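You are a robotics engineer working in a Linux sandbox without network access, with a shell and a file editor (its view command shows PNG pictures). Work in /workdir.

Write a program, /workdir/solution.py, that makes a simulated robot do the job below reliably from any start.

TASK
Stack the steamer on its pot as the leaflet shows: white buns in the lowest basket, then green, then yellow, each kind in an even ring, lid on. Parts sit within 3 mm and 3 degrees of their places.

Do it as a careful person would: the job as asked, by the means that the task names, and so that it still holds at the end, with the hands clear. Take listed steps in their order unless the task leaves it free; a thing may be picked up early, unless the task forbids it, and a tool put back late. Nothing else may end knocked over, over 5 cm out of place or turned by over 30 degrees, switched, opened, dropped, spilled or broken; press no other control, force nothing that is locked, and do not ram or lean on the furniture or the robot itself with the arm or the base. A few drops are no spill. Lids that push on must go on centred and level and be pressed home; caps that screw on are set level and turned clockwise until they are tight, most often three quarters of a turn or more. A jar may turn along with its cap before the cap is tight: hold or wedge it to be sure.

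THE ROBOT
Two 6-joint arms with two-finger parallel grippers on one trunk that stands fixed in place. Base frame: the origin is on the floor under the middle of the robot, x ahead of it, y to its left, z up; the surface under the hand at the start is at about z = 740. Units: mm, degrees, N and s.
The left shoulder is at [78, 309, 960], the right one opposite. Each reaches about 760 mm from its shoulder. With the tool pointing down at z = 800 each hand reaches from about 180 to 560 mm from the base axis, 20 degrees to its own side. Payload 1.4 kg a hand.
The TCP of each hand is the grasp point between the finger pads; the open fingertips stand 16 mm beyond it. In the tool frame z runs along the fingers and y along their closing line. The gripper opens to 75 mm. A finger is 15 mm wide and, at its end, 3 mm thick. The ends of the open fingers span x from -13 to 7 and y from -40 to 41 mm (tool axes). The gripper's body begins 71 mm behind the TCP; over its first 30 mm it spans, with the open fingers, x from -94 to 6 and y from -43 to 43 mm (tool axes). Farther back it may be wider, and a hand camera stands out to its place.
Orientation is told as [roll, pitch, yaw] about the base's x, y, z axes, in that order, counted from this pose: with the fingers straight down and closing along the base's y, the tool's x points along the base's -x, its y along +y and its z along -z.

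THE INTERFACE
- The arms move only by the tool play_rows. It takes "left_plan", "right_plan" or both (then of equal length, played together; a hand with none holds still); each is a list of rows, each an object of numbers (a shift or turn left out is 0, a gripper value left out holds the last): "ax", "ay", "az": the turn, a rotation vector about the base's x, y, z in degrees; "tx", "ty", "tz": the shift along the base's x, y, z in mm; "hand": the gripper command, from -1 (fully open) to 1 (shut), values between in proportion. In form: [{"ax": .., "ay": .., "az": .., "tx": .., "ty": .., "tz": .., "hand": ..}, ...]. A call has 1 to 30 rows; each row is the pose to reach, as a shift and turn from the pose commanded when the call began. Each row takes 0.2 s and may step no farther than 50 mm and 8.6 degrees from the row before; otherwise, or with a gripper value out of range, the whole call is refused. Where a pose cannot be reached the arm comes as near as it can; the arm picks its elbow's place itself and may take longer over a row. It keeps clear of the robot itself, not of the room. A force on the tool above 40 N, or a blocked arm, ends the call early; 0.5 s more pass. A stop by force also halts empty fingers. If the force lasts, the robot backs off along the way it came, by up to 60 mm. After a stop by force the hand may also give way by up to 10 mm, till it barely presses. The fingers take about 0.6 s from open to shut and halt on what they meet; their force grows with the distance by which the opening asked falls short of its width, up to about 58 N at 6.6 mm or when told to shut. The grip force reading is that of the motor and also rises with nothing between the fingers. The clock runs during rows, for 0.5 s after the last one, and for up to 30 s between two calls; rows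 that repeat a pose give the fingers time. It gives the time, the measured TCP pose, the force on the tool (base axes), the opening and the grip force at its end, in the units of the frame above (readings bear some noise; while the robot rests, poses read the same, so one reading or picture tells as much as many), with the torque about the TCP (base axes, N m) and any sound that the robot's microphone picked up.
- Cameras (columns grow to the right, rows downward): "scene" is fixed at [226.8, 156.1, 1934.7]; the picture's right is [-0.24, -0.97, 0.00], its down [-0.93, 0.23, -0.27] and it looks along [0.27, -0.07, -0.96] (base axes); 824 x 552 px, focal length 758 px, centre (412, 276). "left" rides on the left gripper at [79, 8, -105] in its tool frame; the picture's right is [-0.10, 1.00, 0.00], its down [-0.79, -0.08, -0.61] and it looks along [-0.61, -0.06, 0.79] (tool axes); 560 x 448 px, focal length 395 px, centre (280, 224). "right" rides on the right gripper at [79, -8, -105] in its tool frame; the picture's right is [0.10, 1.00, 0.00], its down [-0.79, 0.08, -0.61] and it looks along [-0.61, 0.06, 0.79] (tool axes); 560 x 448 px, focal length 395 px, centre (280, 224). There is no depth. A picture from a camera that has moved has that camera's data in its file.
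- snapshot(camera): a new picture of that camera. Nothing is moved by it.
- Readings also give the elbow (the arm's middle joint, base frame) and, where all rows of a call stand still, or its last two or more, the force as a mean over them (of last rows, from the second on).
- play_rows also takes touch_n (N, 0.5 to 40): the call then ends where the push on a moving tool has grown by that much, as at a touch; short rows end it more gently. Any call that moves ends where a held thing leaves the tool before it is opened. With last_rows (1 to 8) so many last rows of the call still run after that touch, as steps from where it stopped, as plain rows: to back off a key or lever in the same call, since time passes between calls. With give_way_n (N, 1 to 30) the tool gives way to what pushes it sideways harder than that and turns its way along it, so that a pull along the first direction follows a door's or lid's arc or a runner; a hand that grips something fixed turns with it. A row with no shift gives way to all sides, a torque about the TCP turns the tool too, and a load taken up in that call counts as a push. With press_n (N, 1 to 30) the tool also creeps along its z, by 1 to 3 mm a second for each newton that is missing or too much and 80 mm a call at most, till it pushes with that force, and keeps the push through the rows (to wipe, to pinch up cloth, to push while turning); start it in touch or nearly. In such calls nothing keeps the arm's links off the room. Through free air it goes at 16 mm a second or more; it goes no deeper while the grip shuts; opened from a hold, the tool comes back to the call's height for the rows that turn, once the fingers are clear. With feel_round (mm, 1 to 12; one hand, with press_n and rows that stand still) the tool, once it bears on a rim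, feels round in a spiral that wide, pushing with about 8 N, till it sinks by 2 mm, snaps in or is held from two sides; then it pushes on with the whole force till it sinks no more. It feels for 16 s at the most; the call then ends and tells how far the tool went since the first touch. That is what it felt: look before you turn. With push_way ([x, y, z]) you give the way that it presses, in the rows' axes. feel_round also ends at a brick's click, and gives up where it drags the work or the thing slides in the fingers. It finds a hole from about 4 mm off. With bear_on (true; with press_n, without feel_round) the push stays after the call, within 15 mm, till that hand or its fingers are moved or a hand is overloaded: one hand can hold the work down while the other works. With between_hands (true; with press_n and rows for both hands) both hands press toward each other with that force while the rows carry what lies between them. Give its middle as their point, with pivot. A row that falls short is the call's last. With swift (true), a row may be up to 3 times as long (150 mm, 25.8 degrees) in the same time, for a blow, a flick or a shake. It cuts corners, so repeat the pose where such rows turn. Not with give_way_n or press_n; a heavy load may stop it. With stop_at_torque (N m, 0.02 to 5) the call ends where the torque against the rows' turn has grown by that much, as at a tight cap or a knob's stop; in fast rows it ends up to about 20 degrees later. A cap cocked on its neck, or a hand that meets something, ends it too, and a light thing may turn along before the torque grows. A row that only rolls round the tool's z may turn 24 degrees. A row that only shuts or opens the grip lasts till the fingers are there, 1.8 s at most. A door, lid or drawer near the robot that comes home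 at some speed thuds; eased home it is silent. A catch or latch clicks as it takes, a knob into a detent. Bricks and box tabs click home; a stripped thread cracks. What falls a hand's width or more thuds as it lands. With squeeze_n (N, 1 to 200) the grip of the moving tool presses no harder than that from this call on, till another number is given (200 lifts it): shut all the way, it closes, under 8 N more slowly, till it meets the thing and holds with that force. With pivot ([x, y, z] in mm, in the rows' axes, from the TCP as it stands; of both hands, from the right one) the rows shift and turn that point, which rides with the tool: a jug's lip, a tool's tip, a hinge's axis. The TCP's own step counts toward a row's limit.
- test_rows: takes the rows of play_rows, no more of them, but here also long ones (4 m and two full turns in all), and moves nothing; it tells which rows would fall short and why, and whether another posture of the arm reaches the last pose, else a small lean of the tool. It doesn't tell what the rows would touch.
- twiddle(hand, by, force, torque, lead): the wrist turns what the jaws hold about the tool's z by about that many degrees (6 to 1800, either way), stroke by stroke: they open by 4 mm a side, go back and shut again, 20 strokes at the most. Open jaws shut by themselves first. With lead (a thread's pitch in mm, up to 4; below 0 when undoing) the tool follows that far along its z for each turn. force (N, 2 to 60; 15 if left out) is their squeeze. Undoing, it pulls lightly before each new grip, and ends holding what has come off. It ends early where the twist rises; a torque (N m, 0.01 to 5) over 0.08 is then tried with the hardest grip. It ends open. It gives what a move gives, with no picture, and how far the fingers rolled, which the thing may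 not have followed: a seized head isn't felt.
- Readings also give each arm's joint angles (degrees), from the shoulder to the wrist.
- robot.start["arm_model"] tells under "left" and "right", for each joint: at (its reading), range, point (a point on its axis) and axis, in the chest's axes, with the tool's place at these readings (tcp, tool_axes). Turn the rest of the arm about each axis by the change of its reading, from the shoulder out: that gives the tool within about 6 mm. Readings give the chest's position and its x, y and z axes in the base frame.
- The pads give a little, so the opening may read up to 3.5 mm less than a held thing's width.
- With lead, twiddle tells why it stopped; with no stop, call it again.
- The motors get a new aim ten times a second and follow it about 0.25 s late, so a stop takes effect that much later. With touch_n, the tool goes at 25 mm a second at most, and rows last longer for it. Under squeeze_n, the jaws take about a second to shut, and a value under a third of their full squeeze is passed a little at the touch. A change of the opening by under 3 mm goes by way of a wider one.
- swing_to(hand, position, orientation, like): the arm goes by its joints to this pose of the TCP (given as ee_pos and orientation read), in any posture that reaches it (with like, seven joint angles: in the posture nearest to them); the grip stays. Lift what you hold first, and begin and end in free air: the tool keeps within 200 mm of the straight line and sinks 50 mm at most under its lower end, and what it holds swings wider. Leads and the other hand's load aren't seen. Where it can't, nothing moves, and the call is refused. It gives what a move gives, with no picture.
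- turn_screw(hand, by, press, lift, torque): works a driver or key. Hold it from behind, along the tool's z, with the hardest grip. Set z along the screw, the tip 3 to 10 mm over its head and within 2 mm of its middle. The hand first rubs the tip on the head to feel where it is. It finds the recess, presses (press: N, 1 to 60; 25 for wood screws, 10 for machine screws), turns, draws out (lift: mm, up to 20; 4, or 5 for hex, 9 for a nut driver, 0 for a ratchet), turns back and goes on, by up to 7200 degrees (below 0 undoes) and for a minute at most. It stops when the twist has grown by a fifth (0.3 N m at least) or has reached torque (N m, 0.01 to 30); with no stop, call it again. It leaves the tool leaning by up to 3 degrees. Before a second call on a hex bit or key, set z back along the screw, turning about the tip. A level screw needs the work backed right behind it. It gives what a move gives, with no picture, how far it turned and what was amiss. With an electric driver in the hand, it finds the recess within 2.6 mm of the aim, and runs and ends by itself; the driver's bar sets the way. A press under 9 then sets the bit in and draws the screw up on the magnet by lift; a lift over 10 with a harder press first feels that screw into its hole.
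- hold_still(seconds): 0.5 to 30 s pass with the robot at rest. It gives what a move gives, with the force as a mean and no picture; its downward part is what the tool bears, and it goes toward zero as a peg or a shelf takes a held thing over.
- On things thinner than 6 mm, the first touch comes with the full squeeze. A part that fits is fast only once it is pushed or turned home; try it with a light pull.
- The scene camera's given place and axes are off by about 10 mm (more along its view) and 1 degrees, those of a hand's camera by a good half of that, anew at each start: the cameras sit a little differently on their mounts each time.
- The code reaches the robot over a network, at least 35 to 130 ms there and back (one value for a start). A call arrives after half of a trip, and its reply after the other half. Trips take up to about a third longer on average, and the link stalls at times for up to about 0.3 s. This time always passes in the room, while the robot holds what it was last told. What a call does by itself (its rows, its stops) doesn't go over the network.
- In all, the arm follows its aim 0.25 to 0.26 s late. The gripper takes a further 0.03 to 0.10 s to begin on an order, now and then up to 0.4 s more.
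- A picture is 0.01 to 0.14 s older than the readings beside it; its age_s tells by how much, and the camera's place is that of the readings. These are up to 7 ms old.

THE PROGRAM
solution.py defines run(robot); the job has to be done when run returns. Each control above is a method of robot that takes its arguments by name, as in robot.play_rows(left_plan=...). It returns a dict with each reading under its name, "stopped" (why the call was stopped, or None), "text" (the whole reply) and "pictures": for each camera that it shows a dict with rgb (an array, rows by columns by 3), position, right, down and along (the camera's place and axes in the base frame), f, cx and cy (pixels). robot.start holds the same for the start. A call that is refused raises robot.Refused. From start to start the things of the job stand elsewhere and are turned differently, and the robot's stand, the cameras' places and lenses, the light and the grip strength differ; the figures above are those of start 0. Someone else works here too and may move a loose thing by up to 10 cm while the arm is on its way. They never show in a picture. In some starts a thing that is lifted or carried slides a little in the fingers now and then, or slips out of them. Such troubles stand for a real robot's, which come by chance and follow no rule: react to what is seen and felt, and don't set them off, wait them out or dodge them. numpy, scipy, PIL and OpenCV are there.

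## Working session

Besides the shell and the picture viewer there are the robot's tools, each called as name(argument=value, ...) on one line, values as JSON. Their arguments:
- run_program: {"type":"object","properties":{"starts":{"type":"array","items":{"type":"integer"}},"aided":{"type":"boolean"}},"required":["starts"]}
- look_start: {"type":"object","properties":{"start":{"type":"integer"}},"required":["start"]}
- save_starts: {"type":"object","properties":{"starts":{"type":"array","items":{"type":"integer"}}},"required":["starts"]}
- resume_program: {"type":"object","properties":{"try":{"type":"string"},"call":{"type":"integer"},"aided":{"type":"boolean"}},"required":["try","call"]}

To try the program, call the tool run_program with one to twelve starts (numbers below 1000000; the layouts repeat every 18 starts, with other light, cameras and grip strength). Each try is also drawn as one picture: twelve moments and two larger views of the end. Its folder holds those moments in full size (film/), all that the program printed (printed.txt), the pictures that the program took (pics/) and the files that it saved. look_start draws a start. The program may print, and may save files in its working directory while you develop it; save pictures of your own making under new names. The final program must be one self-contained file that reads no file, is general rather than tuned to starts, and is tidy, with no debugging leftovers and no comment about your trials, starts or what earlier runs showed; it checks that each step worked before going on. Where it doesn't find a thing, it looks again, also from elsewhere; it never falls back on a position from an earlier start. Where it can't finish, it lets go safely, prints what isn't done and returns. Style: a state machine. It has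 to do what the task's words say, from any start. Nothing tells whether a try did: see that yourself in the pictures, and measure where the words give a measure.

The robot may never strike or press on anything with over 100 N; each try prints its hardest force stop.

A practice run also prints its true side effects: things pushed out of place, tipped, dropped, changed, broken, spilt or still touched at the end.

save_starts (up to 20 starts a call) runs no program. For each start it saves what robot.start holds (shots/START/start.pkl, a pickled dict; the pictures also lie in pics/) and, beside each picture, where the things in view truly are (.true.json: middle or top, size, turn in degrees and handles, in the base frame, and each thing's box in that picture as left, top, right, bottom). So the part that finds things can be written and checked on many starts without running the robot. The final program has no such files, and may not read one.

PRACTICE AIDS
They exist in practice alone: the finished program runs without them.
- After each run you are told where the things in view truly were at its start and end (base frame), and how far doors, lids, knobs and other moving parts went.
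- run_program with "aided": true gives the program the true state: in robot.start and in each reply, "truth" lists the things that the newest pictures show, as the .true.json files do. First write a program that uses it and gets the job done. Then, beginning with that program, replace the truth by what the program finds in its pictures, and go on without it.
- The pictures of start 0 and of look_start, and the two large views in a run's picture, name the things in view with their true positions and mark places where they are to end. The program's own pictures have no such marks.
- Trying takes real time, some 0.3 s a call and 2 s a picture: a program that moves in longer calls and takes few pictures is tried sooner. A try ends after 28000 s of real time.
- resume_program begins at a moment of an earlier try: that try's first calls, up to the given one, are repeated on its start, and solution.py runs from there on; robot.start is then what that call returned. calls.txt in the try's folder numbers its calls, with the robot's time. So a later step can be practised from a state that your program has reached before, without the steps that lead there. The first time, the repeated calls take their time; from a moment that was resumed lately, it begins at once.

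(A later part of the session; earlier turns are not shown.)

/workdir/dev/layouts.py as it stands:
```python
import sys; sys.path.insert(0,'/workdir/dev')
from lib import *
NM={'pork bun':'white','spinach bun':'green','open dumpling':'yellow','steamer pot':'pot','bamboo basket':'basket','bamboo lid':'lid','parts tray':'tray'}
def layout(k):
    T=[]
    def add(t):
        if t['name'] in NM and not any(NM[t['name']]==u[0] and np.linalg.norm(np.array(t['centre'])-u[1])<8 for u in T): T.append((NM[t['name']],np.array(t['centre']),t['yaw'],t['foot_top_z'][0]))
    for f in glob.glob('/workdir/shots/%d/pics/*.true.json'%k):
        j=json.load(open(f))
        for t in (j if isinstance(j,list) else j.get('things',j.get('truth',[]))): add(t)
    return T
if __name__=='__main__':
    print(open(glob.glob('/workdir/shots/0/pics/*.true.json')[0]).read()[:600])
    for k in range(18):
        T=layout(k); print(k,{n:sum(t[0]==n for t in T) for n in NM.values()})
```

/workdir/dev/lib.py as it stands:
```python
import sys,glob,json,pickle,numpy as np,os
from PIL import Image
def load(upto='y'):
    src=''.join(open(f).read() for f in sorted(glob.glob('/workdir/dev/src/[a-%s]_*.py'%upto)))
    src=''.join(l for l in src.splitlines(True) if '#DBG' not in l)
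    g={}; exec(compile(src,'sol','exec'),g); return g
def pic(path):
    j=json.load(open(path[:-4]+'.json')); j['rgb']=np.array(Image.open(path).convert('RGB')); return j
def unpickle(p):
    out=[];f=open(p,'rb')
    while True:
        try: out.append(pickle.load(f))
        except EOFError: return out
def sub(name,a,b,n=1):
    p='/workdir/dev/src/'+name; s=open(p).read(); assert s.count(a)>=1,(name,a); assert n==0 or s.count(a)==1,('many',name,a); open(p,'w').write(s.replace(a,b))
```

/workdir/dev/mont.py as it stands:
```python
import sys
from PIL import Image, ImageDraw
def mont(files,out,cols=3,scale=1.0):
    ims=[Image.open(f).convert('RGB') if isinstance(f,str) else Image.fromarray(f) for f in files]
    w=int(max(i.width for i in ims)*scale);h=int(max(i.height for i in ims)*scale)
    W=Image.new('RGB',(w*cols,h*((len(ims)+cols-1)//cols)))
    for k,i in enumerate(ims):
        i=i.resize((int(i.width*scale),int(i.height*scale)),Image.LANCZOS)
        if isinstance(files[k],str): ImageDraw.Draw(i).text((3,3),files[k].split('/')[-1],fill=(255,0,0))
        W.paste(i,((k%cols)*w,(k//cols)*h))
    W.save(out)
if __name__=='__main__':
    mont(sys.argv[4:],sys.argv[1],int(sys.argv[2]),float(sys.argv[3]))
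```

```bash
cd /workdir && sed -n 1,280p dev/src/h_job.py
```

```text
# ---------------------------------------------------------------- the job

SURVEY = ((-22, 210, 1000, -3), (-22, 370, 990, 22), (24, 300, 1000, 10), (24, 380, 990, 27), PARKING)
REACH = 760.0
# A place is first held to the narrower tolerance, and to the wider one after some tries.
BUN_TOLERANCE, CENTRE_TOLERANCE, YAW_TOLERANCE = (2.15, 2.6), (1.7, 2.5), (1.5, 2.4)
MOST_SETBACKS, MOST_DEAD_ENDS, MOST_TAKES = 25, 4, 65


def widened(tolerance, retries):
    return np.interp(retries, (0, 3), tolerance)


class Goal:
    """Where a part is to go: a place that follows the stack, or a fixed one on the table."""

    def __init__(self, kind, offset, base=None, yaw=None):
        self.kind, self.offset, self.base, self.turned = kind, np.array(offset, float), base, yaw

    @property
    def middle(self):
        return self.offset if self.base is None else self.base.middle + about(2, self.base.yaw) @ self.offset

    @property
    def yaw(self):
        return None if self.turned is None else self.base.yaw + self.turned


class Job:
    """The state machine. Each state is a method that returns the next one."""

    def __init__(self, robot):
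        self.world, self.refusal = World(), robot.Refused
        self.hands = {name: Hand(robot, name, self.world.belief) for name in HANDS}
        for name, other in (HANDS, HANDS[::-1]):
            self.hands[name].make_room_for(self.hands[other])
        self.hand = self.hands["left"]
        self.thing = self.goal = self.grip = self.yaw = self.last_view = self.lost_at = self.last_trouble = None
        self.setbacks, self.dead_ends, self.takes, self.seat_retries = 0, 0, 0, 0
        self.sought, self.replaced = [], []
        self.stack_sighted, self.stack_lost = False, False
        # Both are (x, y, heading) in the frame of the stack's top part.
        self.pot_in_top, self.aim_off = np.zeros(3), np.zeros(3)

    def run(self):
        state = self.survey
        while state:
            dbg('STATE', state.__name__)  #DBG
            try:
                state = state()
            except (Trouble, self.refusal, ValueError) as trouble:
                dbg('TROUBLE', trouble, '' if isinstance(trouble, Trouble) else __import__('traceback').format_exc())  #DBG
                self.setbacks, self.last_trouble = self.setbacks + 1, trouble
                state = self.recover if self.setbacks <= MOST_SETBACKS + 3 else self.give_up

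    # -- moving and looking

    def use(self, name):
        """Makes a hand the working one, with the other out of its way."""
        if self.hand.name != name:
            self.park()
            self.hand = self.hands[name]

    def park(self):
        self.travel(self.hand.parking)

    def travel(self, angles):
        path = None if angles is None else route(self.world, self.hand, angles)
        if path is None:
            raise Trouble("no clear way for the arm")
        if not self.hand.follow(path):
            raise Trouble("the arm was stopped on its way")

    def travel_to(self, position, axes):
        self.travel(self.hand.model.solve(position, axes)[0])

    def view(self):
        """A picture of the working hand, in which what it holds is measured and masked."""
        view = self.last_view = self.hand.view()
        dbg_view(self, view)  #DBG
        if self.hand.hold:
            if not self.hand.holds():
                raise Trouble("the part slipped out")
            self.hand.see_hold(view)
        return view

    def look(self, wide=False, inside=False, lost=()):
        """Takes a picture with the working hand; returns the things that it shows."""
        hand, world, view = self.hand, self.world, self.view()
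        seen = world.see(hand, view, wide, lost)
        if inside and 0 < world.layers <= len(LAYERS) and world.top in seen:
            seen += world.see_inside(hand, view, LAYERS[world.layers - 1][0], lost)
        dbg_seen(self, view, seen)  #DBG
        return seen

    def look_at(self, point, distance, slant, **options):
        self.travel(viewpoint(self.world, self.hand, point, distance, slant))
        return self.look(**options)

    def lower(self, position, axes, stages, **tolerances):
        """Comes down in stages, correcting the way at each, and settles."""
        for height in stages:
            self.hand.slide(position + height * UP, axes)
        return self.hand.settle(position, axes, **tolerances)

    def placing(self, shift, tilt=np.eye(3)):
        """The tool's pose at which the held part is at its goal, but for a shift and a tilt about its base."""
        hold, goal = self.hand.hold, self.goal
        yaw = self.yaw if goal.yaw is None else self.yaw + wrap(goal.yaw - self.yaw, 180) + self.aim_off[2]
        shift = shift + (height_of_middle(hold.kind, hold.tip) - MIDDLES[hold.kind]) * UP
        if goal.base:
            shift = shift + about(2, goal.base.yaw) @ np.r_[self.aim_off[:2], 0]
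        axes = tilt @ about(2, yaw) @ hold.axes.T
        return goal.middle + shift + MIDDLES[hold.kind] * (tilt @ UP - UP) - axes @ hold.middle, axes

    # -- what is to be done next

    def slots(self, share=0.5):
        """The places of the top basket's buns, that share of the way from its own frame to the pot's."""
        top = self.world.top
        kind, count, radius = LAYERS[self.world.layers - 1]
        x, y, turned = share * self.pot_in_top
        far = turned - 180 * round(top.yaw / 180)
        return [Goal(kind, radius * heading(far + 360 * k / count) + [x, y, BUN_MIDDLE - BASKET_DEPTH], top)
                for k in range(count)]

    def next_goal(self):
        """The first place that is not filled yet and the things that may fill it."""
        world = self.world
        if world.layers:
            slots = self.slots()
            buns = world.of_kind(slots[0].kind)
            ends = np.array([[slot.middle for slot in self.slots(share)] for share in (0, 1)])
            misses = np.reshape([bun.apart(ends).max(0) for bun in buns], (-1, len(slots)))
            retries = [sum(np.linalg.norm(slot.offset - offset) < 9 for offset in self.replaced) for slot in slots]
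            filling = misses < widened(BUN_TOLERANCE, retries)
            filling[[bun.doubted or bun.tipped for bun in buns]] = False
            astray = [bun for bun, fills in zip(buns, filling) if not fills.any()]
            inside = [bun for bun in astray if world.in_stack(bun.middle)]
            empty = [slot for slot, filled in zip(slots, filling.T) if not filled.any()]
            if inside and empty:
                return min(empty, key=lambda slot: inside[0].apart(slot.middle)), inside[:1]
            if empty:
                shoulder = self.hands["left"].kinematics.base
                return min(empty, key=lambda slot: np.linalg.norm(slot.middle - shoulder)), astray
        kind = "basket" if world.layers < len(LAYERS) else "lid"
        offset = np.r_[np.clip(self.pot_in_top[:2], -0.8, 0.8), MIDDLES[kind] - FOOT]
        goal = Goal(kind, offset, world.top, 0.75 * self.pot_in_top[2])
        return goal, [thing for thing in world.of_kind(kind) if world.in_stack(thing.middle)] or world.of_kind(kind)

    def free_places(self, kind, near, without=None):
        """Places on the table or a tray with room for a part, the best for the left hand first."""
        world, radius = self.world, 17 if kind in OUTLINES else BASKET_RIM[1]
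        spots = world.CELLS[::4, ::4].reshape(-1, 3)
        reach = np.linalg.norm((spots - self.hands["left"].kinematics.base)[:, :2], axis=1)
        room = np.min([other.apart(spots) - (17 if other.kind in OUTLINES else 110 if other is world.top else 72)
                       for other in world.things if other is not without], axis=0) - radius
        cost = abs(reach - 430) / 50 + np.linalg.norm(spots - near, axis=1) / 300 - np.minimum(room, 65) / 20
        places, free = [], (room > 12) & ~world.by_leaflet(spots + [radius + 20, 0, 0])
        for spot in spots[free][np.argsort(cost[free])][:500]:
            if len(places) < 14 and all(np.hypot(*(spot - other)[:2]) > 30 for other in places):
                if world.bare(spot, radius):
                    places.append(np.r_[spot[:2], world.surface(spot)[0] + MIDDLES[kind]])
        return places

    def nearest_hands(self, thing):
        return sorted(self.hands.values(), key=lambda hand: thing.apart(hand.kinematics.base))

    def direct(self, thing, goal, least):
        """The left hand, a grip with which it can bring a thing to its goal, and that goal."""
        grip = plan_grip(self.world, self.hands["left"], thing, thing.middle, goal.middle, goal.yaw, least, thing.axis)
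        return grip and ("left", grip, goal)

    def relay(self, thing, goal, least):
        """A hand, a grip and a free place from where the left hand can take the thing on."""
        for place, hand in product(self.free_places(thing.kind, thing.middle, thing), self.nearest_hands(thing)):
            grip = plan_grip(self.world, hand, thing, thing.middle, place, None, least, thing.axis)
            if grip and plan_grip(self.world, self.hands["left"], thing, place, goal.middle, goal.yaw, least, UP):
                return hand.name, grip, Goal(thing.kind, place)
        return None

    def righting(self, thing, least):
        """A hand, a grip and a free place to set a bun down at, turned as far toward upright as the hand can."""
        places = self.free_places(thing.kind, thing.middle, thing)[:3]
        for amount, place, hand in product((90, 82, 74, 66, 0) if thing.tipped else (0,), places,
                                           self.nearest_hands(thing)):
            upright = turn(amount * unit(np.cross(UP, thing.axis) + 1e-9)) @ UP
            grip = plan_grip(self.world, hand, thing, thing.middle, place, None, least, upright)
            if grip:
                return hand.name, grip, Goal(thing.kind, place)
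        return None

    # -- states

    def survey(self):
        """Looks over the table with both hands."""
        world, views = self.world, []
        for name in reversed(HANDS):
            self.hand = self.hands[name]
            self.park()
        for name, side in zip(HANDS, (-1, 1)):
            self.use(name)
            for swing, *rest in SURVEY if name == "left" else SURVEY[::-1]:
                self.travel(self.hand.posture(side * swing, *rest))
                view = self.hand.view(calibrating=True)
                dbg_view(self, view)  #DBG
                seen = world.see(self.hand, view, wide=True)
                dbg_seen(self, view, seen)  #DBG
                views.append((self.hand, self.hand.angles, view))
        for hand, angles, view in views:
            view.position, view.axes = hand.camera(angles)
        world.map_surfaces([view for _, _, view in views])
        for thing in world.things:
            thing.doubted = thing.kind in OUTLINES and thing.sightings < 2
            if thing.kind != "pot":
                thing.stands_at(*world.surface(thing.middle))
        dbg_world(self)  #DBG
        return self.choose

    def measure_pot(self):
        """Takes the pot's place and the line of its handles from near by."""
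        self.use("left")
        pot = self.world.of_kind("pot")[0]
        pot.plain_headings = 0
        for slant, enough in ((28, 2), (36, 2), (20, 2), (44, 1)):
            self.look_at(pot.middle - 45 * heading(wrap(pot.yaw, 180)), 240, slant, wide=slant == 20)
            if pot.plain_headings >= enough:
                self.world.top = pot
                dbg_hook(self)  #DBG
                return self.choose
        self.world.things.remove(pot)
        raise Trouble("the pot and its handles do not show")

    def choose(self):
        """Picks the next part, the hand and the grip."""
        world, left = self.world, self.hands["left"]
        if self.setbacks > MOST_SETBACKS or self.dead_ends > MOST_DEAD_ENDS or self.takes > MOST_TAKES:
            return self.give_up
        if self.stack_lost:
            return self.find_stack
        if set(world.missing()) - set(self.sought):
            return self.search
        if world.top is None and world.of_kind("pot"):
            return self.measure_pot
        if world.top and world.top.kind == "lid":
            return self.finish
        goal, things = self.next_goal() if world.top else (None, [])
        things.sort(key=lambda thing: thing.apart(left.kinematics.base) * (-1 if thing.kind in OUTLINES else 1))
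        for self.thing in things:
            if self.thing.doubted and not world.in_stack(self.thing.middle):
                return self.examine
        sound = [thing for thing in things if not (thing.doubted or thing.tipped)]
        for least in (2.5, 1.0, -0.5):
            options = chain(((thing, self.direct(thing, goal, least)) for thing in sound),
                            ((thing, self.relay(thing, goal, least)) for thing in sound[::-1]
                             if least < 0 or not world.in_stack(thing.middle)),
                            ((thing, self.righting(thing, least)) for thing in things if thing not in sound))
            for thing, plan in options:
                if plan:
                    return self._chosen(thing, *plan)
        world.things = [thing for thing in world.things if thing not in things]
        self.sought, self.dead_ends = [], self.dead_ends + 1
        raise Trouble("the next part is not found or cannot be gripped")

    def _chosen(self, thing, name, grip, goal):
        self.use(name)
        if goal.kind in OUTLINES and goal.base and thing.apart(goal.middle) < 5:
            # The arm errs in part as it did the last time at that place.
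            again = self.goal.base and np.linalg.norm(goal.offset - self.goal.offset) < 9
            miss = (thing.middle - goal.middle) @ about(2, goal.base.yaw) * [1, 1, 0]
            self.aim_off = np.clip(self.aim_off - 0.4 * miss, -1.5, 1.5) if again else np.zeros(3)
            self.replaced.append(goal.offset)
        elif goal.kind in OUTLINES or goal.kind != (self.goal and self.goal.kind):
            self.aim_off = np.zeros(3)
        self.thing, self.grip, self.goal = thing, grip, goal
        self.takes += 1
        dbg('CHOSEN', name, thing.kind, thing.middle.round(1), 'tool', tool_text(grip[1]), 'goal', goal.middle.round(1), goal.yaw)  #DBG
        return self.take
```

```bash
cd /workdir && sed -n 280,560p dev/src/h_job.py
```

```text
        return self.take

    def take(self):
        """Looks at the chosen part from just above it, grips it and lifts it."""
        hand, world, thing, (offset, axes, upright) = self.hand, self.world, self.thing, self.grip
        kind, planned, planned_yaw = thing.kind, thing.middle, thing.yaw
        rise = rise_at(world, kind, planned) + (0 if kind in OUTLINES else 20)
        thing.failed_grips.append(axes)
        hand.grip(opening_at(world, kind, planned))
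        self.travel_to(planned + offset + rise * UP, axes)
        if thing not in self.look(inside=world.in_stack(planned)):
            return self.inspect
        if thing.apart(planned) > 6 or (kind in RIMS and abs(wrap(thing.yaw - planned_yaw, 180)) > 3):
            thing.failed_grips.clear()
            return self.choose
        error = self.lower(thing.middle + offset, axes, (rise / 2, 8), across=1.0)
        dbg_pose(self, 'before grip', error.round(1))  #DBG
        if abs(error).max() > 3.2:
            raise Trouble("the hand does not get to the part")
        hand.grip(0, squeeze_n=SQUEEZE[kind])
        hand.take_hold(thing, upright)
        dbg_pose(self, 'gripped')  #DBG
        world.things.remove(thing)
        position, axes = hand.pose
        hand.slide(position + rise_at(world, kind, planned) * UP, axes)
        self.stack_sighted = False
        if not hand.holds():
            raise Trouble("the part is not in the hand")
        if kind in RIMS:
            self.view()
        return self.sight_stack if kind in RIMS and self.goal.base else self.carry

    def inspect(self):
        """Looks from farther off for a part that was not where it should be."""
        thing = self.thing
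        self.hand.grip(75)
        if thing not in self.look_at(thing.middle, 280, 25, wide=thing.kind in RIMS,
                                     inside=self.world.in_stack(thing.middle)):
            self.world.things.remove(thing)
        raise Trouble("the part was not where it had been seen")

    def examine(self):
        """Looks at a doubted bun from two sides, to tell whether it is there and how it lies."""
        thing, views = self.thing, []
        self.use("left" if thing.apart(self.hands["left"].kinematics.base) < 560 else self.nearest_hands(thing)[0].name)
        self.hand.grip(75)
        outward = bearing(thing.middle - self.hand.kinematics.base)
        for side in (-60, 60, 0):
            angles = viewpoint(self.world, self.hand, thing.middle, 210, 45, heading(outward + side))
            if angles is not None and len(views) < 2:
                self.travel(angles)
                if thing in self.look(lost=[thing.kind]):
                    views.append(self.last_view)
        if not views:
            self.world.things.remove(thing)
            raise Trouble("a bun was not where it had been seen")
        thing.axis, thing.doubted = bun_axis(views, thing.kind, thing.middle), False
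        thing.stands_at(*self.world.surface(thing.middle))
        return self.choose

    def over_goal(self):
        """Settles how the held part is to be turned; returns the tool's pose above its place."""
        self.yaw = plan_set_down(self.world, self.hand, self.goal.middle, self.goal.yaw)
        if self.yaw is None:
            raise Trouble("the part cannot be set down as it is held")
        return self.placing(rise_at(self.world, self.goal.kind, self.goal.middle) * UP)

    def sight_stack(self):
        """Looks past the held part at the top of the stack, from near its place or else from farther off."""
        for up in (0, 100):
            angles = peep(self.world, self.hand, self.last_view, *self.over_goal(), up)
            if angles is not None:
                self.travel(angles)
                if self.world.top in self.look(wide=up > 0, inside=up > 0):
                    self.stack_sighted = True
                    return self.carry
        self.stack_lost = True
        raise Trouble("the stack is not in its place")

    def find_stack(self):
        """Looks for the top of the stack with an empty hand."""
        top = self.world.top
        self.use("left")
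        self.hand.grip(75)
        for distance, slant in ((260, 15), (340, 25), (400, 35)):
            if top in self.look_at(top.middle, distance, slant, wide=True, inside=True):
                self.stack_lost = False
                return self.choose
        raise Trouble("the stack does not show")

    def carry(self):
        """Brings the held part over its place and looks at both."""
        goal = self.goal
        self.travel_to(*self.over_goal())
        seen = self.look()
        if goal.base and not (goal.base in seen or self.stack_sighted):
            return self.sight_stack
        return self.seat if goal.base and goal.kind in RIMS else self.set_down

    def set_down(self):
        """Lowers the held part till it nearly stands."""
        rise = rise_at(self.world, self.goal.kind, self.goal.middle)
        error = self.lower(*self.placing(1.0 * UP), (rise / 2, 8), point=self.hand.hold.middle,
                           across=0.6, up=0.9, tries=10, rests=1)
        dbg_pose(self, 'set down', error.round(1))  #DBG
        if error[2] > 4:
            self.hand.slide(*self.placing(rise * UP))
            raise Trouble("the part does not get down to its place")
        return self.release

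    def seat(self):
        """Dips one side of a part's foot into the rim below, moves it home and levels it."""
        hand, hold = self.hand, self.hand.hold
        # Moves across the arm's reach keep their height best.
        away = unit((self.goal.middle - self.placing(0)[0]) * [1, 1, 0] if hold.kind == "basket"
                    else np.cross(self.goal.middle - hand.kinematics.base, UP))

        def dipped(tilt, forward, gap):
            lift = BASKET_RIM[1] * np.sin(np.radians(tilt)) + gap
            return self.placing(forward * away + lift * UP, turn(tilt * np.cross(UP, away)))

        for beyond in (0.7, 2.0, 3.3):
            position, foot = self.placing(0)[0], hold.middle - MIDDLES[hold.kind] * hold.axes[:, 2]
            hand.settle(*dipped(6, -3.5, FOOT + 2), point=foot, across=0.7, up=1.5, tries=4)
            dbg_pose(self, 'above seat')  #DBG
            for stage in ((6, -3.5, 0), (6, beyond, 0), (3, beyond, 0)):
                hand.slide(*dipped(*stage))
            for _ in range(3):
                hand.slide(*dipped(0, beyond, -1.5))
                high = hand.pose[0][2] - position[2]
                if high < 1.5 or hand.lag() > 7:
                    break
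            dbg_pose(self, 'pressed', (hand.pose[0] - position).round(1))  #DBG
            if high < 2.5:
                error = hand.settle(*self.placing(2 * UP), point=foot, across=0.45, up=1.2, tries=5)
                dbg_pose(self, 'seated', error.round(1))  #DBG
                return self.release
            hand.slide(*dipped(0, 0, FOOT + 10))
            self.view()
        raise Trouble("the part does not sink into the rim")

    def release(self):
        """Opens the fingers a little and draws them up."""
        hand, world, goal, hold = self.hand, self.world, self.goal, self.hand.hold
        position, axes = hand.pose
        hand.grip(OPEN_TO_LEAVE[goal.kind])
        dbg_pose(self, 'released')  #DBG
        hand.hold = None
        self.thing = world.add(goal.kind, position + axes @ hold.middle)
        self.thing.suppose(position + axes @ hold.middle, bearing(axes @ hold.axes[:, 0]))
        self.thing.doubted = hold.doubted
        if goal.kind in OUTLINES or not goal.base:
            self.thing.stands_at(*world.surface(goal.middle))
        hand.slide(position + 12 * UP, axes, 6)
        hand.slide(position + rise_at(world, goal.kind, goal.middle) * UP, axes)
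        if goal.base is None:
            return self.choose
        return self.check_buns if goal.kind in OUTLINES else self.check_seat

    def check_buns(self):
        """Looks into the top basket till every bun in it has shown."""
        world = self.world
        self.hand.grip(75)
        unseen = [bun for bun in world.of_kind(self.goal.kind) if world.in_stack(bun.middle)]
        for bun in unseen:
            world.belief.loosen(bun.indices[:2], 1.0)
        for distance, slant in ((240, 18), (280, 6), (260, 26)):
            seen = self.look_at(world.top.middle - 30 * UP, distance, slant, wide=slant < 10, inside=True)
            dbg('CHECK', self.goal.kind, [(t.middle - min((s.middle for s in self.slots()), key=t.apart)).round(1).tolist() for t in seen if t.kind == self.goal.kind and world.in_stack(t.middle)])  #DBG
            unseen = [bun for bun in unseen if bun not in seen]
            if not unseen:
                return self.choose
        dbg('UNSEEN', [b.middle.round(1) for b in unseen])  #DBG
        world.things = [thing for thing in world.things if thing not in unseen]
        raise Trouble("a bun does not show in the basket")

    def check_seat(self):
        """Looks whether the part just put on the stack lies level, centred and in line."""
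        world, thing, goal, below = self.world, self.thing, self.goal, self.world.top
        self.hand.grip(75)
        with world.leaving_out(below):
            seen = any(thing in self.look_at(thing.middle - 10 * UP, distance, slant, wide=slant > 25)
                       and thing.plain_headings for distance, slant in ((215, 20), (250, 10), (300, 30)))
        turned = wrap(thing.yaw - below.yaw - self.pot_in_top[2], 180)
        pot = below.middle + about(2, below.yaw) @ np.r_[self.pot_in_top[:2], 0]
        dbg('CHECK', goal.kind, seen, (thing.middle - goal.middle).round(1), 'from pot', (thing.middle - pot)[:2].round(1), round(turned, 1), thing.axis.round(3))  #DBG
        if not (seen and thing.axis[2] == 1 and abs(thing.middle[2] - goal.middle[2]) < 2.5
                and thing.apart(goal.middle) < 5):
            raise Trouble("the part does not sit in the rim")
        if (abs(turned) > widened(YAW_TOLERANCE, self.seat_retries)
                or thing.apart(pot) > widened(CENTRE_TOLERANCE, self.seat_retries)):
            miss = np.r_[((thing.middle - goal.middle) @ about(2, below.yaw))[:2], wrap(thing.yaw - goal.yaw, 180)]
            self.aim_off = np.clip(self.aim_off - 0.6 * miss, -1.5, 1.5)
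            self.seat_retries += 1
            raise Trouble("the part does not sit true on the stack")
        self.pot_in_top = np.r_[((pot - thing.middle) @ about(2, thing.yaw))[:2], -turned]
        self.replaced, self.seat_retries = [], 0
        world.pile_on(thing)
        return self.choose

    def search(self):
        """Looks for missing parts: in the stack, and then over the table, from where one was lost."""
        world = self.world
        spots = world.CELLS[::10, ::10].reshape(-1, 3)
        away = np.stack([np.linalg.norm((spots - self.hands[name].kinematics.base)[:, :2], axis=1) for name in HANDS])
        left_over = (away.min(0) < REACH) & (spots[:, 0] > 170)
        if world.layers:
            self.use("left")
            self.hand.grip(75)
            self.look_at(world.top.middle - 30 * UP, 260, 15, wide=True, inside=True, lost=world.missing())
        near = self.hand.pose[0] if self.lost_at is None else self.lost_at
        while world.missing() and left_over.any():
            other_hand = away[HANDS.index(self.hand.name)] > 600
            index = np.argmin(np.linalg.norm(spots - near, axis=1) + 150 * other_hand + 9999 * ~left_over)
            self.use(HANDS[np.argmin(away[:, index])] if other_hand[index] else self.hand.name)
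            self.hand.grip(75)
            angles = viewpoint(world, self.hand, spots[index], 340, 15)
            if angles is not None:
                self.travel(angles)
                self.look(wide=any(kind in RIMS for kind in world.missing()), lost=world.missing())
                left_over &= ~world.shows(self.last_view, spots)
            left_over &= np.linalg.norm(spots - spots[index], axis=1) > 60
        self.sought, self.lost_at = world.missing(), None
        return self.choose

    def recover(self):
        """Lifts the hand clear after a setback and has it put aside what it still holds."""
        hand, world = self.hand, self.world
        position, axes = hand.pose
        hand.slide(position + 15 * UP, axes)
        dbg_after(self)  #DBG
        if hand.hold and not hand.holds():
            hand.hold, self.lost_at = None, position
        if not hand.hold:
            return self.choose
        for place in self.free_places(hand.hold.kind, position):
            if plan_set_down(world, hand, place, None) is not None:
                self.goal = Goal(hand.hold.kind, place)
                return self.carry
        return self.give_up

    def give_up(self):
        """Lets go of what is held on whatever lies under it, and tells what is left to do."""
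        hand, world = self.hand, self.world
        with suppress(Trouble, self.refusal):
            position, axes = hand.pose
            if hand.hold:
                lowest = (position + hand.hold.points() @ axes.T)[:, 2].min()
                hand.slide(position + (TABLE_Z - lowest) * UP, axes, 5, touch_n=8)
                hand.grip(OPEN_TO_TAKE[hand.hold.kind])
                hand.hold = None
                hand.slide(hand.pose[0] + 50 * UP, axes)
            self.park()
        steps = [step for kind, _, _ in LAYERS for step in (f"the basket for the {kind} buns", f"the {kind} buns")]
        done = max(2 * world.layers - 1, 0)
        print(f"Not done: {', '.join(steps[done:] + ['the lid'])}. Last trouble: {self.last_trouble}.")
        return None

    def finish(self):
        self.park()
        print("The steamer is stacked and filled.")
        return None


def run(robot):
    robot = dbg_robot(robot)  #DBG
    Job(robot).run()
```

```bash
cd /workdir && python3 dev/layouts.py | head -60; python3 - <<'E'
import pickle
s=pickle.load(open('/workdir/shots/2/start.pkl','rb'))
print(s.keys()); print({k:v for k,v in s['pictures']['left'].items() if k!='rgb'})
E
cat dev/log.sh dev/part.sh; sed -n 1,60p dev/show.py
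```

```text
{"time_s": 0.0, "things": [{"name": "steamer pot", "centre": [513.0, 140.0, 777.0], "size": [162.0, 231.0, 75.0], "yaw": -90.0, "tilt": 0, "foot_top_z": [740.0, 815.0], "box": [332, 221, 440, 366]}, {"name": "bamboo basket", "centre": [406.0, 350.0, 771.0], "size": [140.0, 140.0, 54.0], "yaw": -91.0, "tilt": 0, "foot_top_z": [744.0, 798.0], "box": [219, 349, 318, 447]}, {"name": "pork bun", "centre": [643.0, -216.0, 754.0], "size": [34.0, 33.0, 29.0], "yaw": -123.0, "tilt": 0, "foot_top_z": [740.0, 769.0], "box": [568, 160, 589, 181]}, {"name": "pork bun", "centre": [343.0, 110.0, 754.0], "siz
0 {'white': 5, 'green': 5, 'yellow': 2, 'pot': 1, 'basket': 3, 'lid': 0, 'tray': 0}
1 {'white': 3, 'green': 4, 'yellow': 3, 'pot': 1, 'basket': 3, 'lid': 1, 'tray': 1}
2 {'white': 5, 'green': 5, 'yellow': 2, 'pot': 1, 'basket': 3, 'lid': 0, 'tray': 0}
3 {'white': 5, 'green': 5, 'yellow': 2, 'pot': 1, 'basket': 3, 'lid': 0, 'tray': 0}
4 {'white': 5, 'green': 5, 'yellow': 2, 'pot': 1, 'basket': 3, 'lid': 0, 'tray': 0}
5 {'white': 5, 'green': 5, 'yellow': 2, 'pot': 1, 'basket': 3, 'lid': 0, 'tray': 0}
6 {'white': 5, 'green': 5, 'yellow': 2, 'pot': 1, 'basket': 3, 'lid': 0, 'tray': 0}
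7 {'white': 5, 'green': 5, 'yellow': 2, 'pot': 1, 'basket': 3, 'lid': 0, 'tray': 0}
8 {'white': 5, 'green': 5, 'yellow': 2, 'pot': 1, 'basket': 3, 'lid': 0, 'tray': 0}
9 {'white': 5, 'green': 5, 'yellow': 2, 'pot': 1, 'basket': 3, 'lid': 0, 'tray': 0}
10 {'white': 5, 'green': 5, 'yellow': 2, 'pot': 1, 'basket': 3, 'lid': 0, 'tray': 0}
11 {'white': 5, 'green': 5, 'yellow': 2, 'pot': 1, 'basket': 3, 'lid': 0, 'tray': 0}
12 {'white': 5, 'green': 5, 'yellow': 2, 'pot': 1, 'basket': 3, 'lid': 0, 'tray': 0}
13 {'white': 5, 'green': 5, 'yellow': 2, 'pot': 1, 'basket': 3, 'lid': 0, 'tray': 0}
14 {'white': 5, 'green': 5, 'yellow': 2, 'pot': 1, 'basket': 3, 'lid': 0, 'tray': 0}
15 {'white': 5, 'green': 5, 'yellow': 2, 'pot': 1, 'basket': 3, 'lid': 0, 'tray': 0}
16 {'white': 5, 'green': 5, 'yellow': 2, 'pot': 1, 'basket': 3, 'lid': 0, 'tray': 0}
17 {'white': 5, 'green': 5, 'yellow': 2, 'pot': 1, 'basket': 3, 'lid': 0, 'tray': 0}
dict_keys(['stopped', 'text', 't', 'left_ee_pos', 'left_orientation', 'left_wrist_force', 'left_moment', 'left_gripper_width', 'left_gripper_force', 'left_joint angles', 'left_elbow', 'right_ee_pos', 'right_orientation', 'right_wrist_force', 'right_moment', 'right_gripper_width', 'right_gripper_force', 'right_joint angles', 'right_elbow', 'chest position', 'chest axes', 'pictures', 'arm_model'])
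{'position': array([ 259.3,  326.6, 1088.5]), 'right': array([0.0953, 0.9954, 0.0037]), 'down': array([ 0.7884, -0.0777,  0.6102]), 'along': array([ 0.6076, -0.0553, -0.7923]), 'f': 394.7, 'cx': 280.0, 'cy': 224.0, 'age_s': 0.032}
#!/bin/bash
# brief log
grep -E "CHOSEN|TROUBLE|CUT|CHECK|moved|turned|UNSEEN|route score|STATE (search|give|insp|fin)" runs/$1/debug.txt | cut -c1-${2:-170}
#!/bin/bash
# dev/part.sh run from to [width]
grep '^\[' runs/$1/debug.txt | awk -F'[][ ]' -v a=$2 -v b=$3 '$2>=a && $2<=b' | grep -v "STATE" | sed -E 's/ +/ /g' | cut -c1-${4:-200}
"""python3 dev/show.py run cols scale call call ... : pictures with the believed things drawn"""
import sys; sys.path.insert(0,'/workdir/dev')
from lib import *
from mont import mont
import cv2
G=load(); globals().update({k:v for k,v in G.items() if k[0]!='_'})
def files(folder):
    calls=unpickle(folder+'/calls.pkl')
    fs=sorted((f for f in glob.glob(folder+'/pics/*.png') if not os.path.basename(f).startswith('000')),key=lambda f:int(os.path.basename(f).split('_')[0]))
    return dict(zip([i for i,c in enumerate(calls) if c[0]=='snapshot'],fs))
def getview(folder,call,mask=True):
    F=files(folder); V={v['call']:v for v in unpickle(folder+'/views.pkl')}[call]
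    v=View(pic(F[call]),V['grey']); v.position,v.axes=V['position'],V['axes']
    if mask: v.hide(*[V['pose'][0]+h@V['pose'][1].T for h in hand_hulls(V['width'])])
    return v,V
def dots(im,px,col,r=1):
    for p in px:
        if abs(p).max()<5000: cv2.circle(im,(int(p[0]*16),int(p[1]*16)),r*16,col,-1,cv2.LINE_AA,4)
def draw(folder,call,marks=True):
    v,V=getview(folder,call); im=v.rgb.astype(np.uint8).copy()
    T=list(V['things'])
    if V['hold']: T.append((V['hold']['kind'],V['pose'][0]+V['pose'][1]@V['hold']['middle'],0,V['pose'][1]@V['hold']['axes'][:,2],False))
    for k,m,y,a,st in T if marks else []:
        f=Fit(m,a)
        if (m-v.position)@v.axes[:,2]<20: continue
        if k in OUTLINES: dots(im,v.project(bun_contour(v,k,f,24)[0]),(255,0,0))
        else:
            for r in RIMS.get(k,(70,)):
                P=circle(v,f,r)[0]; dots(im,v.project(P[(P-v.position)@v.axes[:,2]>5]),(0,0,255))
    cv2.putText(im,str(call),(5,20),0,0.7,(255,0,0),2)
    return im
if __name__=='__main__':
    a=[x for x in sys.argv[4:] if x!='raw']
    mont([draw(sys.argv[1],int(c),'raw' not in sys.argv) for c in a],'/tmp/m.png',int(sys.argv[2]),float(sys.argv[3]))
```

```bash
cd /workdir && ls runs/013_start20; cat runs/013_start20/printed.txt | head -30; grep -n "thing \|trays" runs/013_start20/debug.txt | head -40; grep -n "trays" runs/*/debug.txt
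```

```text
calls.pkl
calls.txt
debug.txt
film
film.png
pics
printed.txt
solution.py
views.pkl
world.pkl
Not done: the white buns, the basket for the green buns, the green buns, the basket for the yellow buns, the yellow buns, the lid. Last trouble: the next part is not found or cannot be gripped.
12:[23 44 17]   thing basket [344.9 431.4 797.8] 0.6
13:[23 44 17]   thing basket [511.3 433.1 797.7] 50.7
14:[23 44 17]   thing basket [343.1 597.4 798. ] 25.0
15:[23 44 17]   thing green [315.1 172.8 753.2] 0.0
16:[23 44 17]   thing yellow [302.5 233.  753.1] 0.0
17:[23 44 17]   thing lid [509.1 598.9 768. ] 0.6
18:[23 44 17]   thing pot [475.3 231.9 814.9] -3.0
19:[23 44 17]   thing green [403.2  20.3 756.9] 0.0
20:[23 44 17]   thing green [470.4  67.8 756.8] 0.0
21:[23 44 17]   thing yellow [322.1  29.6 756.9] 0.0
22:[23 44 17]   thing yellow [375.8 -37.8 756.9] 0.0
23:[23 44 17]   thing white [411.3  85.  757.7] 0.0
24:[23 44 17]   thing white [597.1  37.8 753.2] 0.0
25:[23 44 17]   thing white [711.   15.8 753.1] 0.0
26:[23 44 17]   thing green [512.7 -43.3 756.7] 0.0
27:[23 44 17]   thing white [253.9 -27.9 753.2] 0.0
28:[23 44 17]   thing green [308.5  86.6 756.8] 0.0
29:[23 44 17]   thing yellow [ 335.8 -265.1  753. ] 0.0
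30:[23 44 17]   thing white [ 438.5 -288.   753.1] 0.0
31:[23 44 17]   trays [([424.0, -24.0, 746.0], 0), ([408.0, 496.0, 746.0], 0)]
runs/007_start11/debug.txt:32:[23 42 15]   trays [([429.0, -75.0, 746.0], -1), ([439.0, 449.0, 746.0], -1)]
runs/008_start11/debug.txt:37:[23 42 15]   trays [([425.0, -75.0, 746.0], -1), ([435.0, 445.0, 746.0], -1)]
runs/009_start11/debug.txt:31:[23 45 18]   trays [([424.0, -72.0, 746.0], 0), ([428.0, 448.0, 746.0], 0)]
runs/010_start11/debug.txt:31:[23 42 14]   trays [([425.0, -75.0, 746.0], -1), ([435.0, 445.0, 746.0], -1)]
runs/011_start11/debug.txt:31:[23 44 17]   trays [([425.0, -75.0, 746.0], -1), ([435.0, 445.0, 746.0], -1)]
runs/011_start4/debug.txt:30:[23 45 16]   trays [([368.0, -226.0, 746.0], -3), ([372.0, 309.0, 746.0], -7)]
runs/011_start6/debug.txt:30:[23 45 18]   trays [([472.0, -28.0, 746.0], 0), ([463.0, 515.0, 746.0], -3)]
runs/012_start7/debug.txt:32:[23 43 13]   trays [([520.0, -76.0, 746.0], 0), ([528.0, 448.0, 746.0], 0)]
runs/012_start8/debug.txt:32:[23 42 13]   trays [([372.0, -20.0, 746.0], 0), ([352.0, 515.0, 746.0], 2)]
runs/013_start19/debug.txt:30:[23 46 17]   trays [([366.0, -70.0, 746.0], -1), ([375.0, 458.0, 746.0], -1)]
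runs/013_start20/debug.txt:31:[23 44 17]   trays [([424.0, -24.0, 746.0], 0), ([408.0, 496.0, 746.0], 0)]
runs/013_start26/debug.txt:31:[23 44 16]   trays [([370.0, -22.0, 746.0], -1), ([360.0, 518.0, 746.0], 1)]
```

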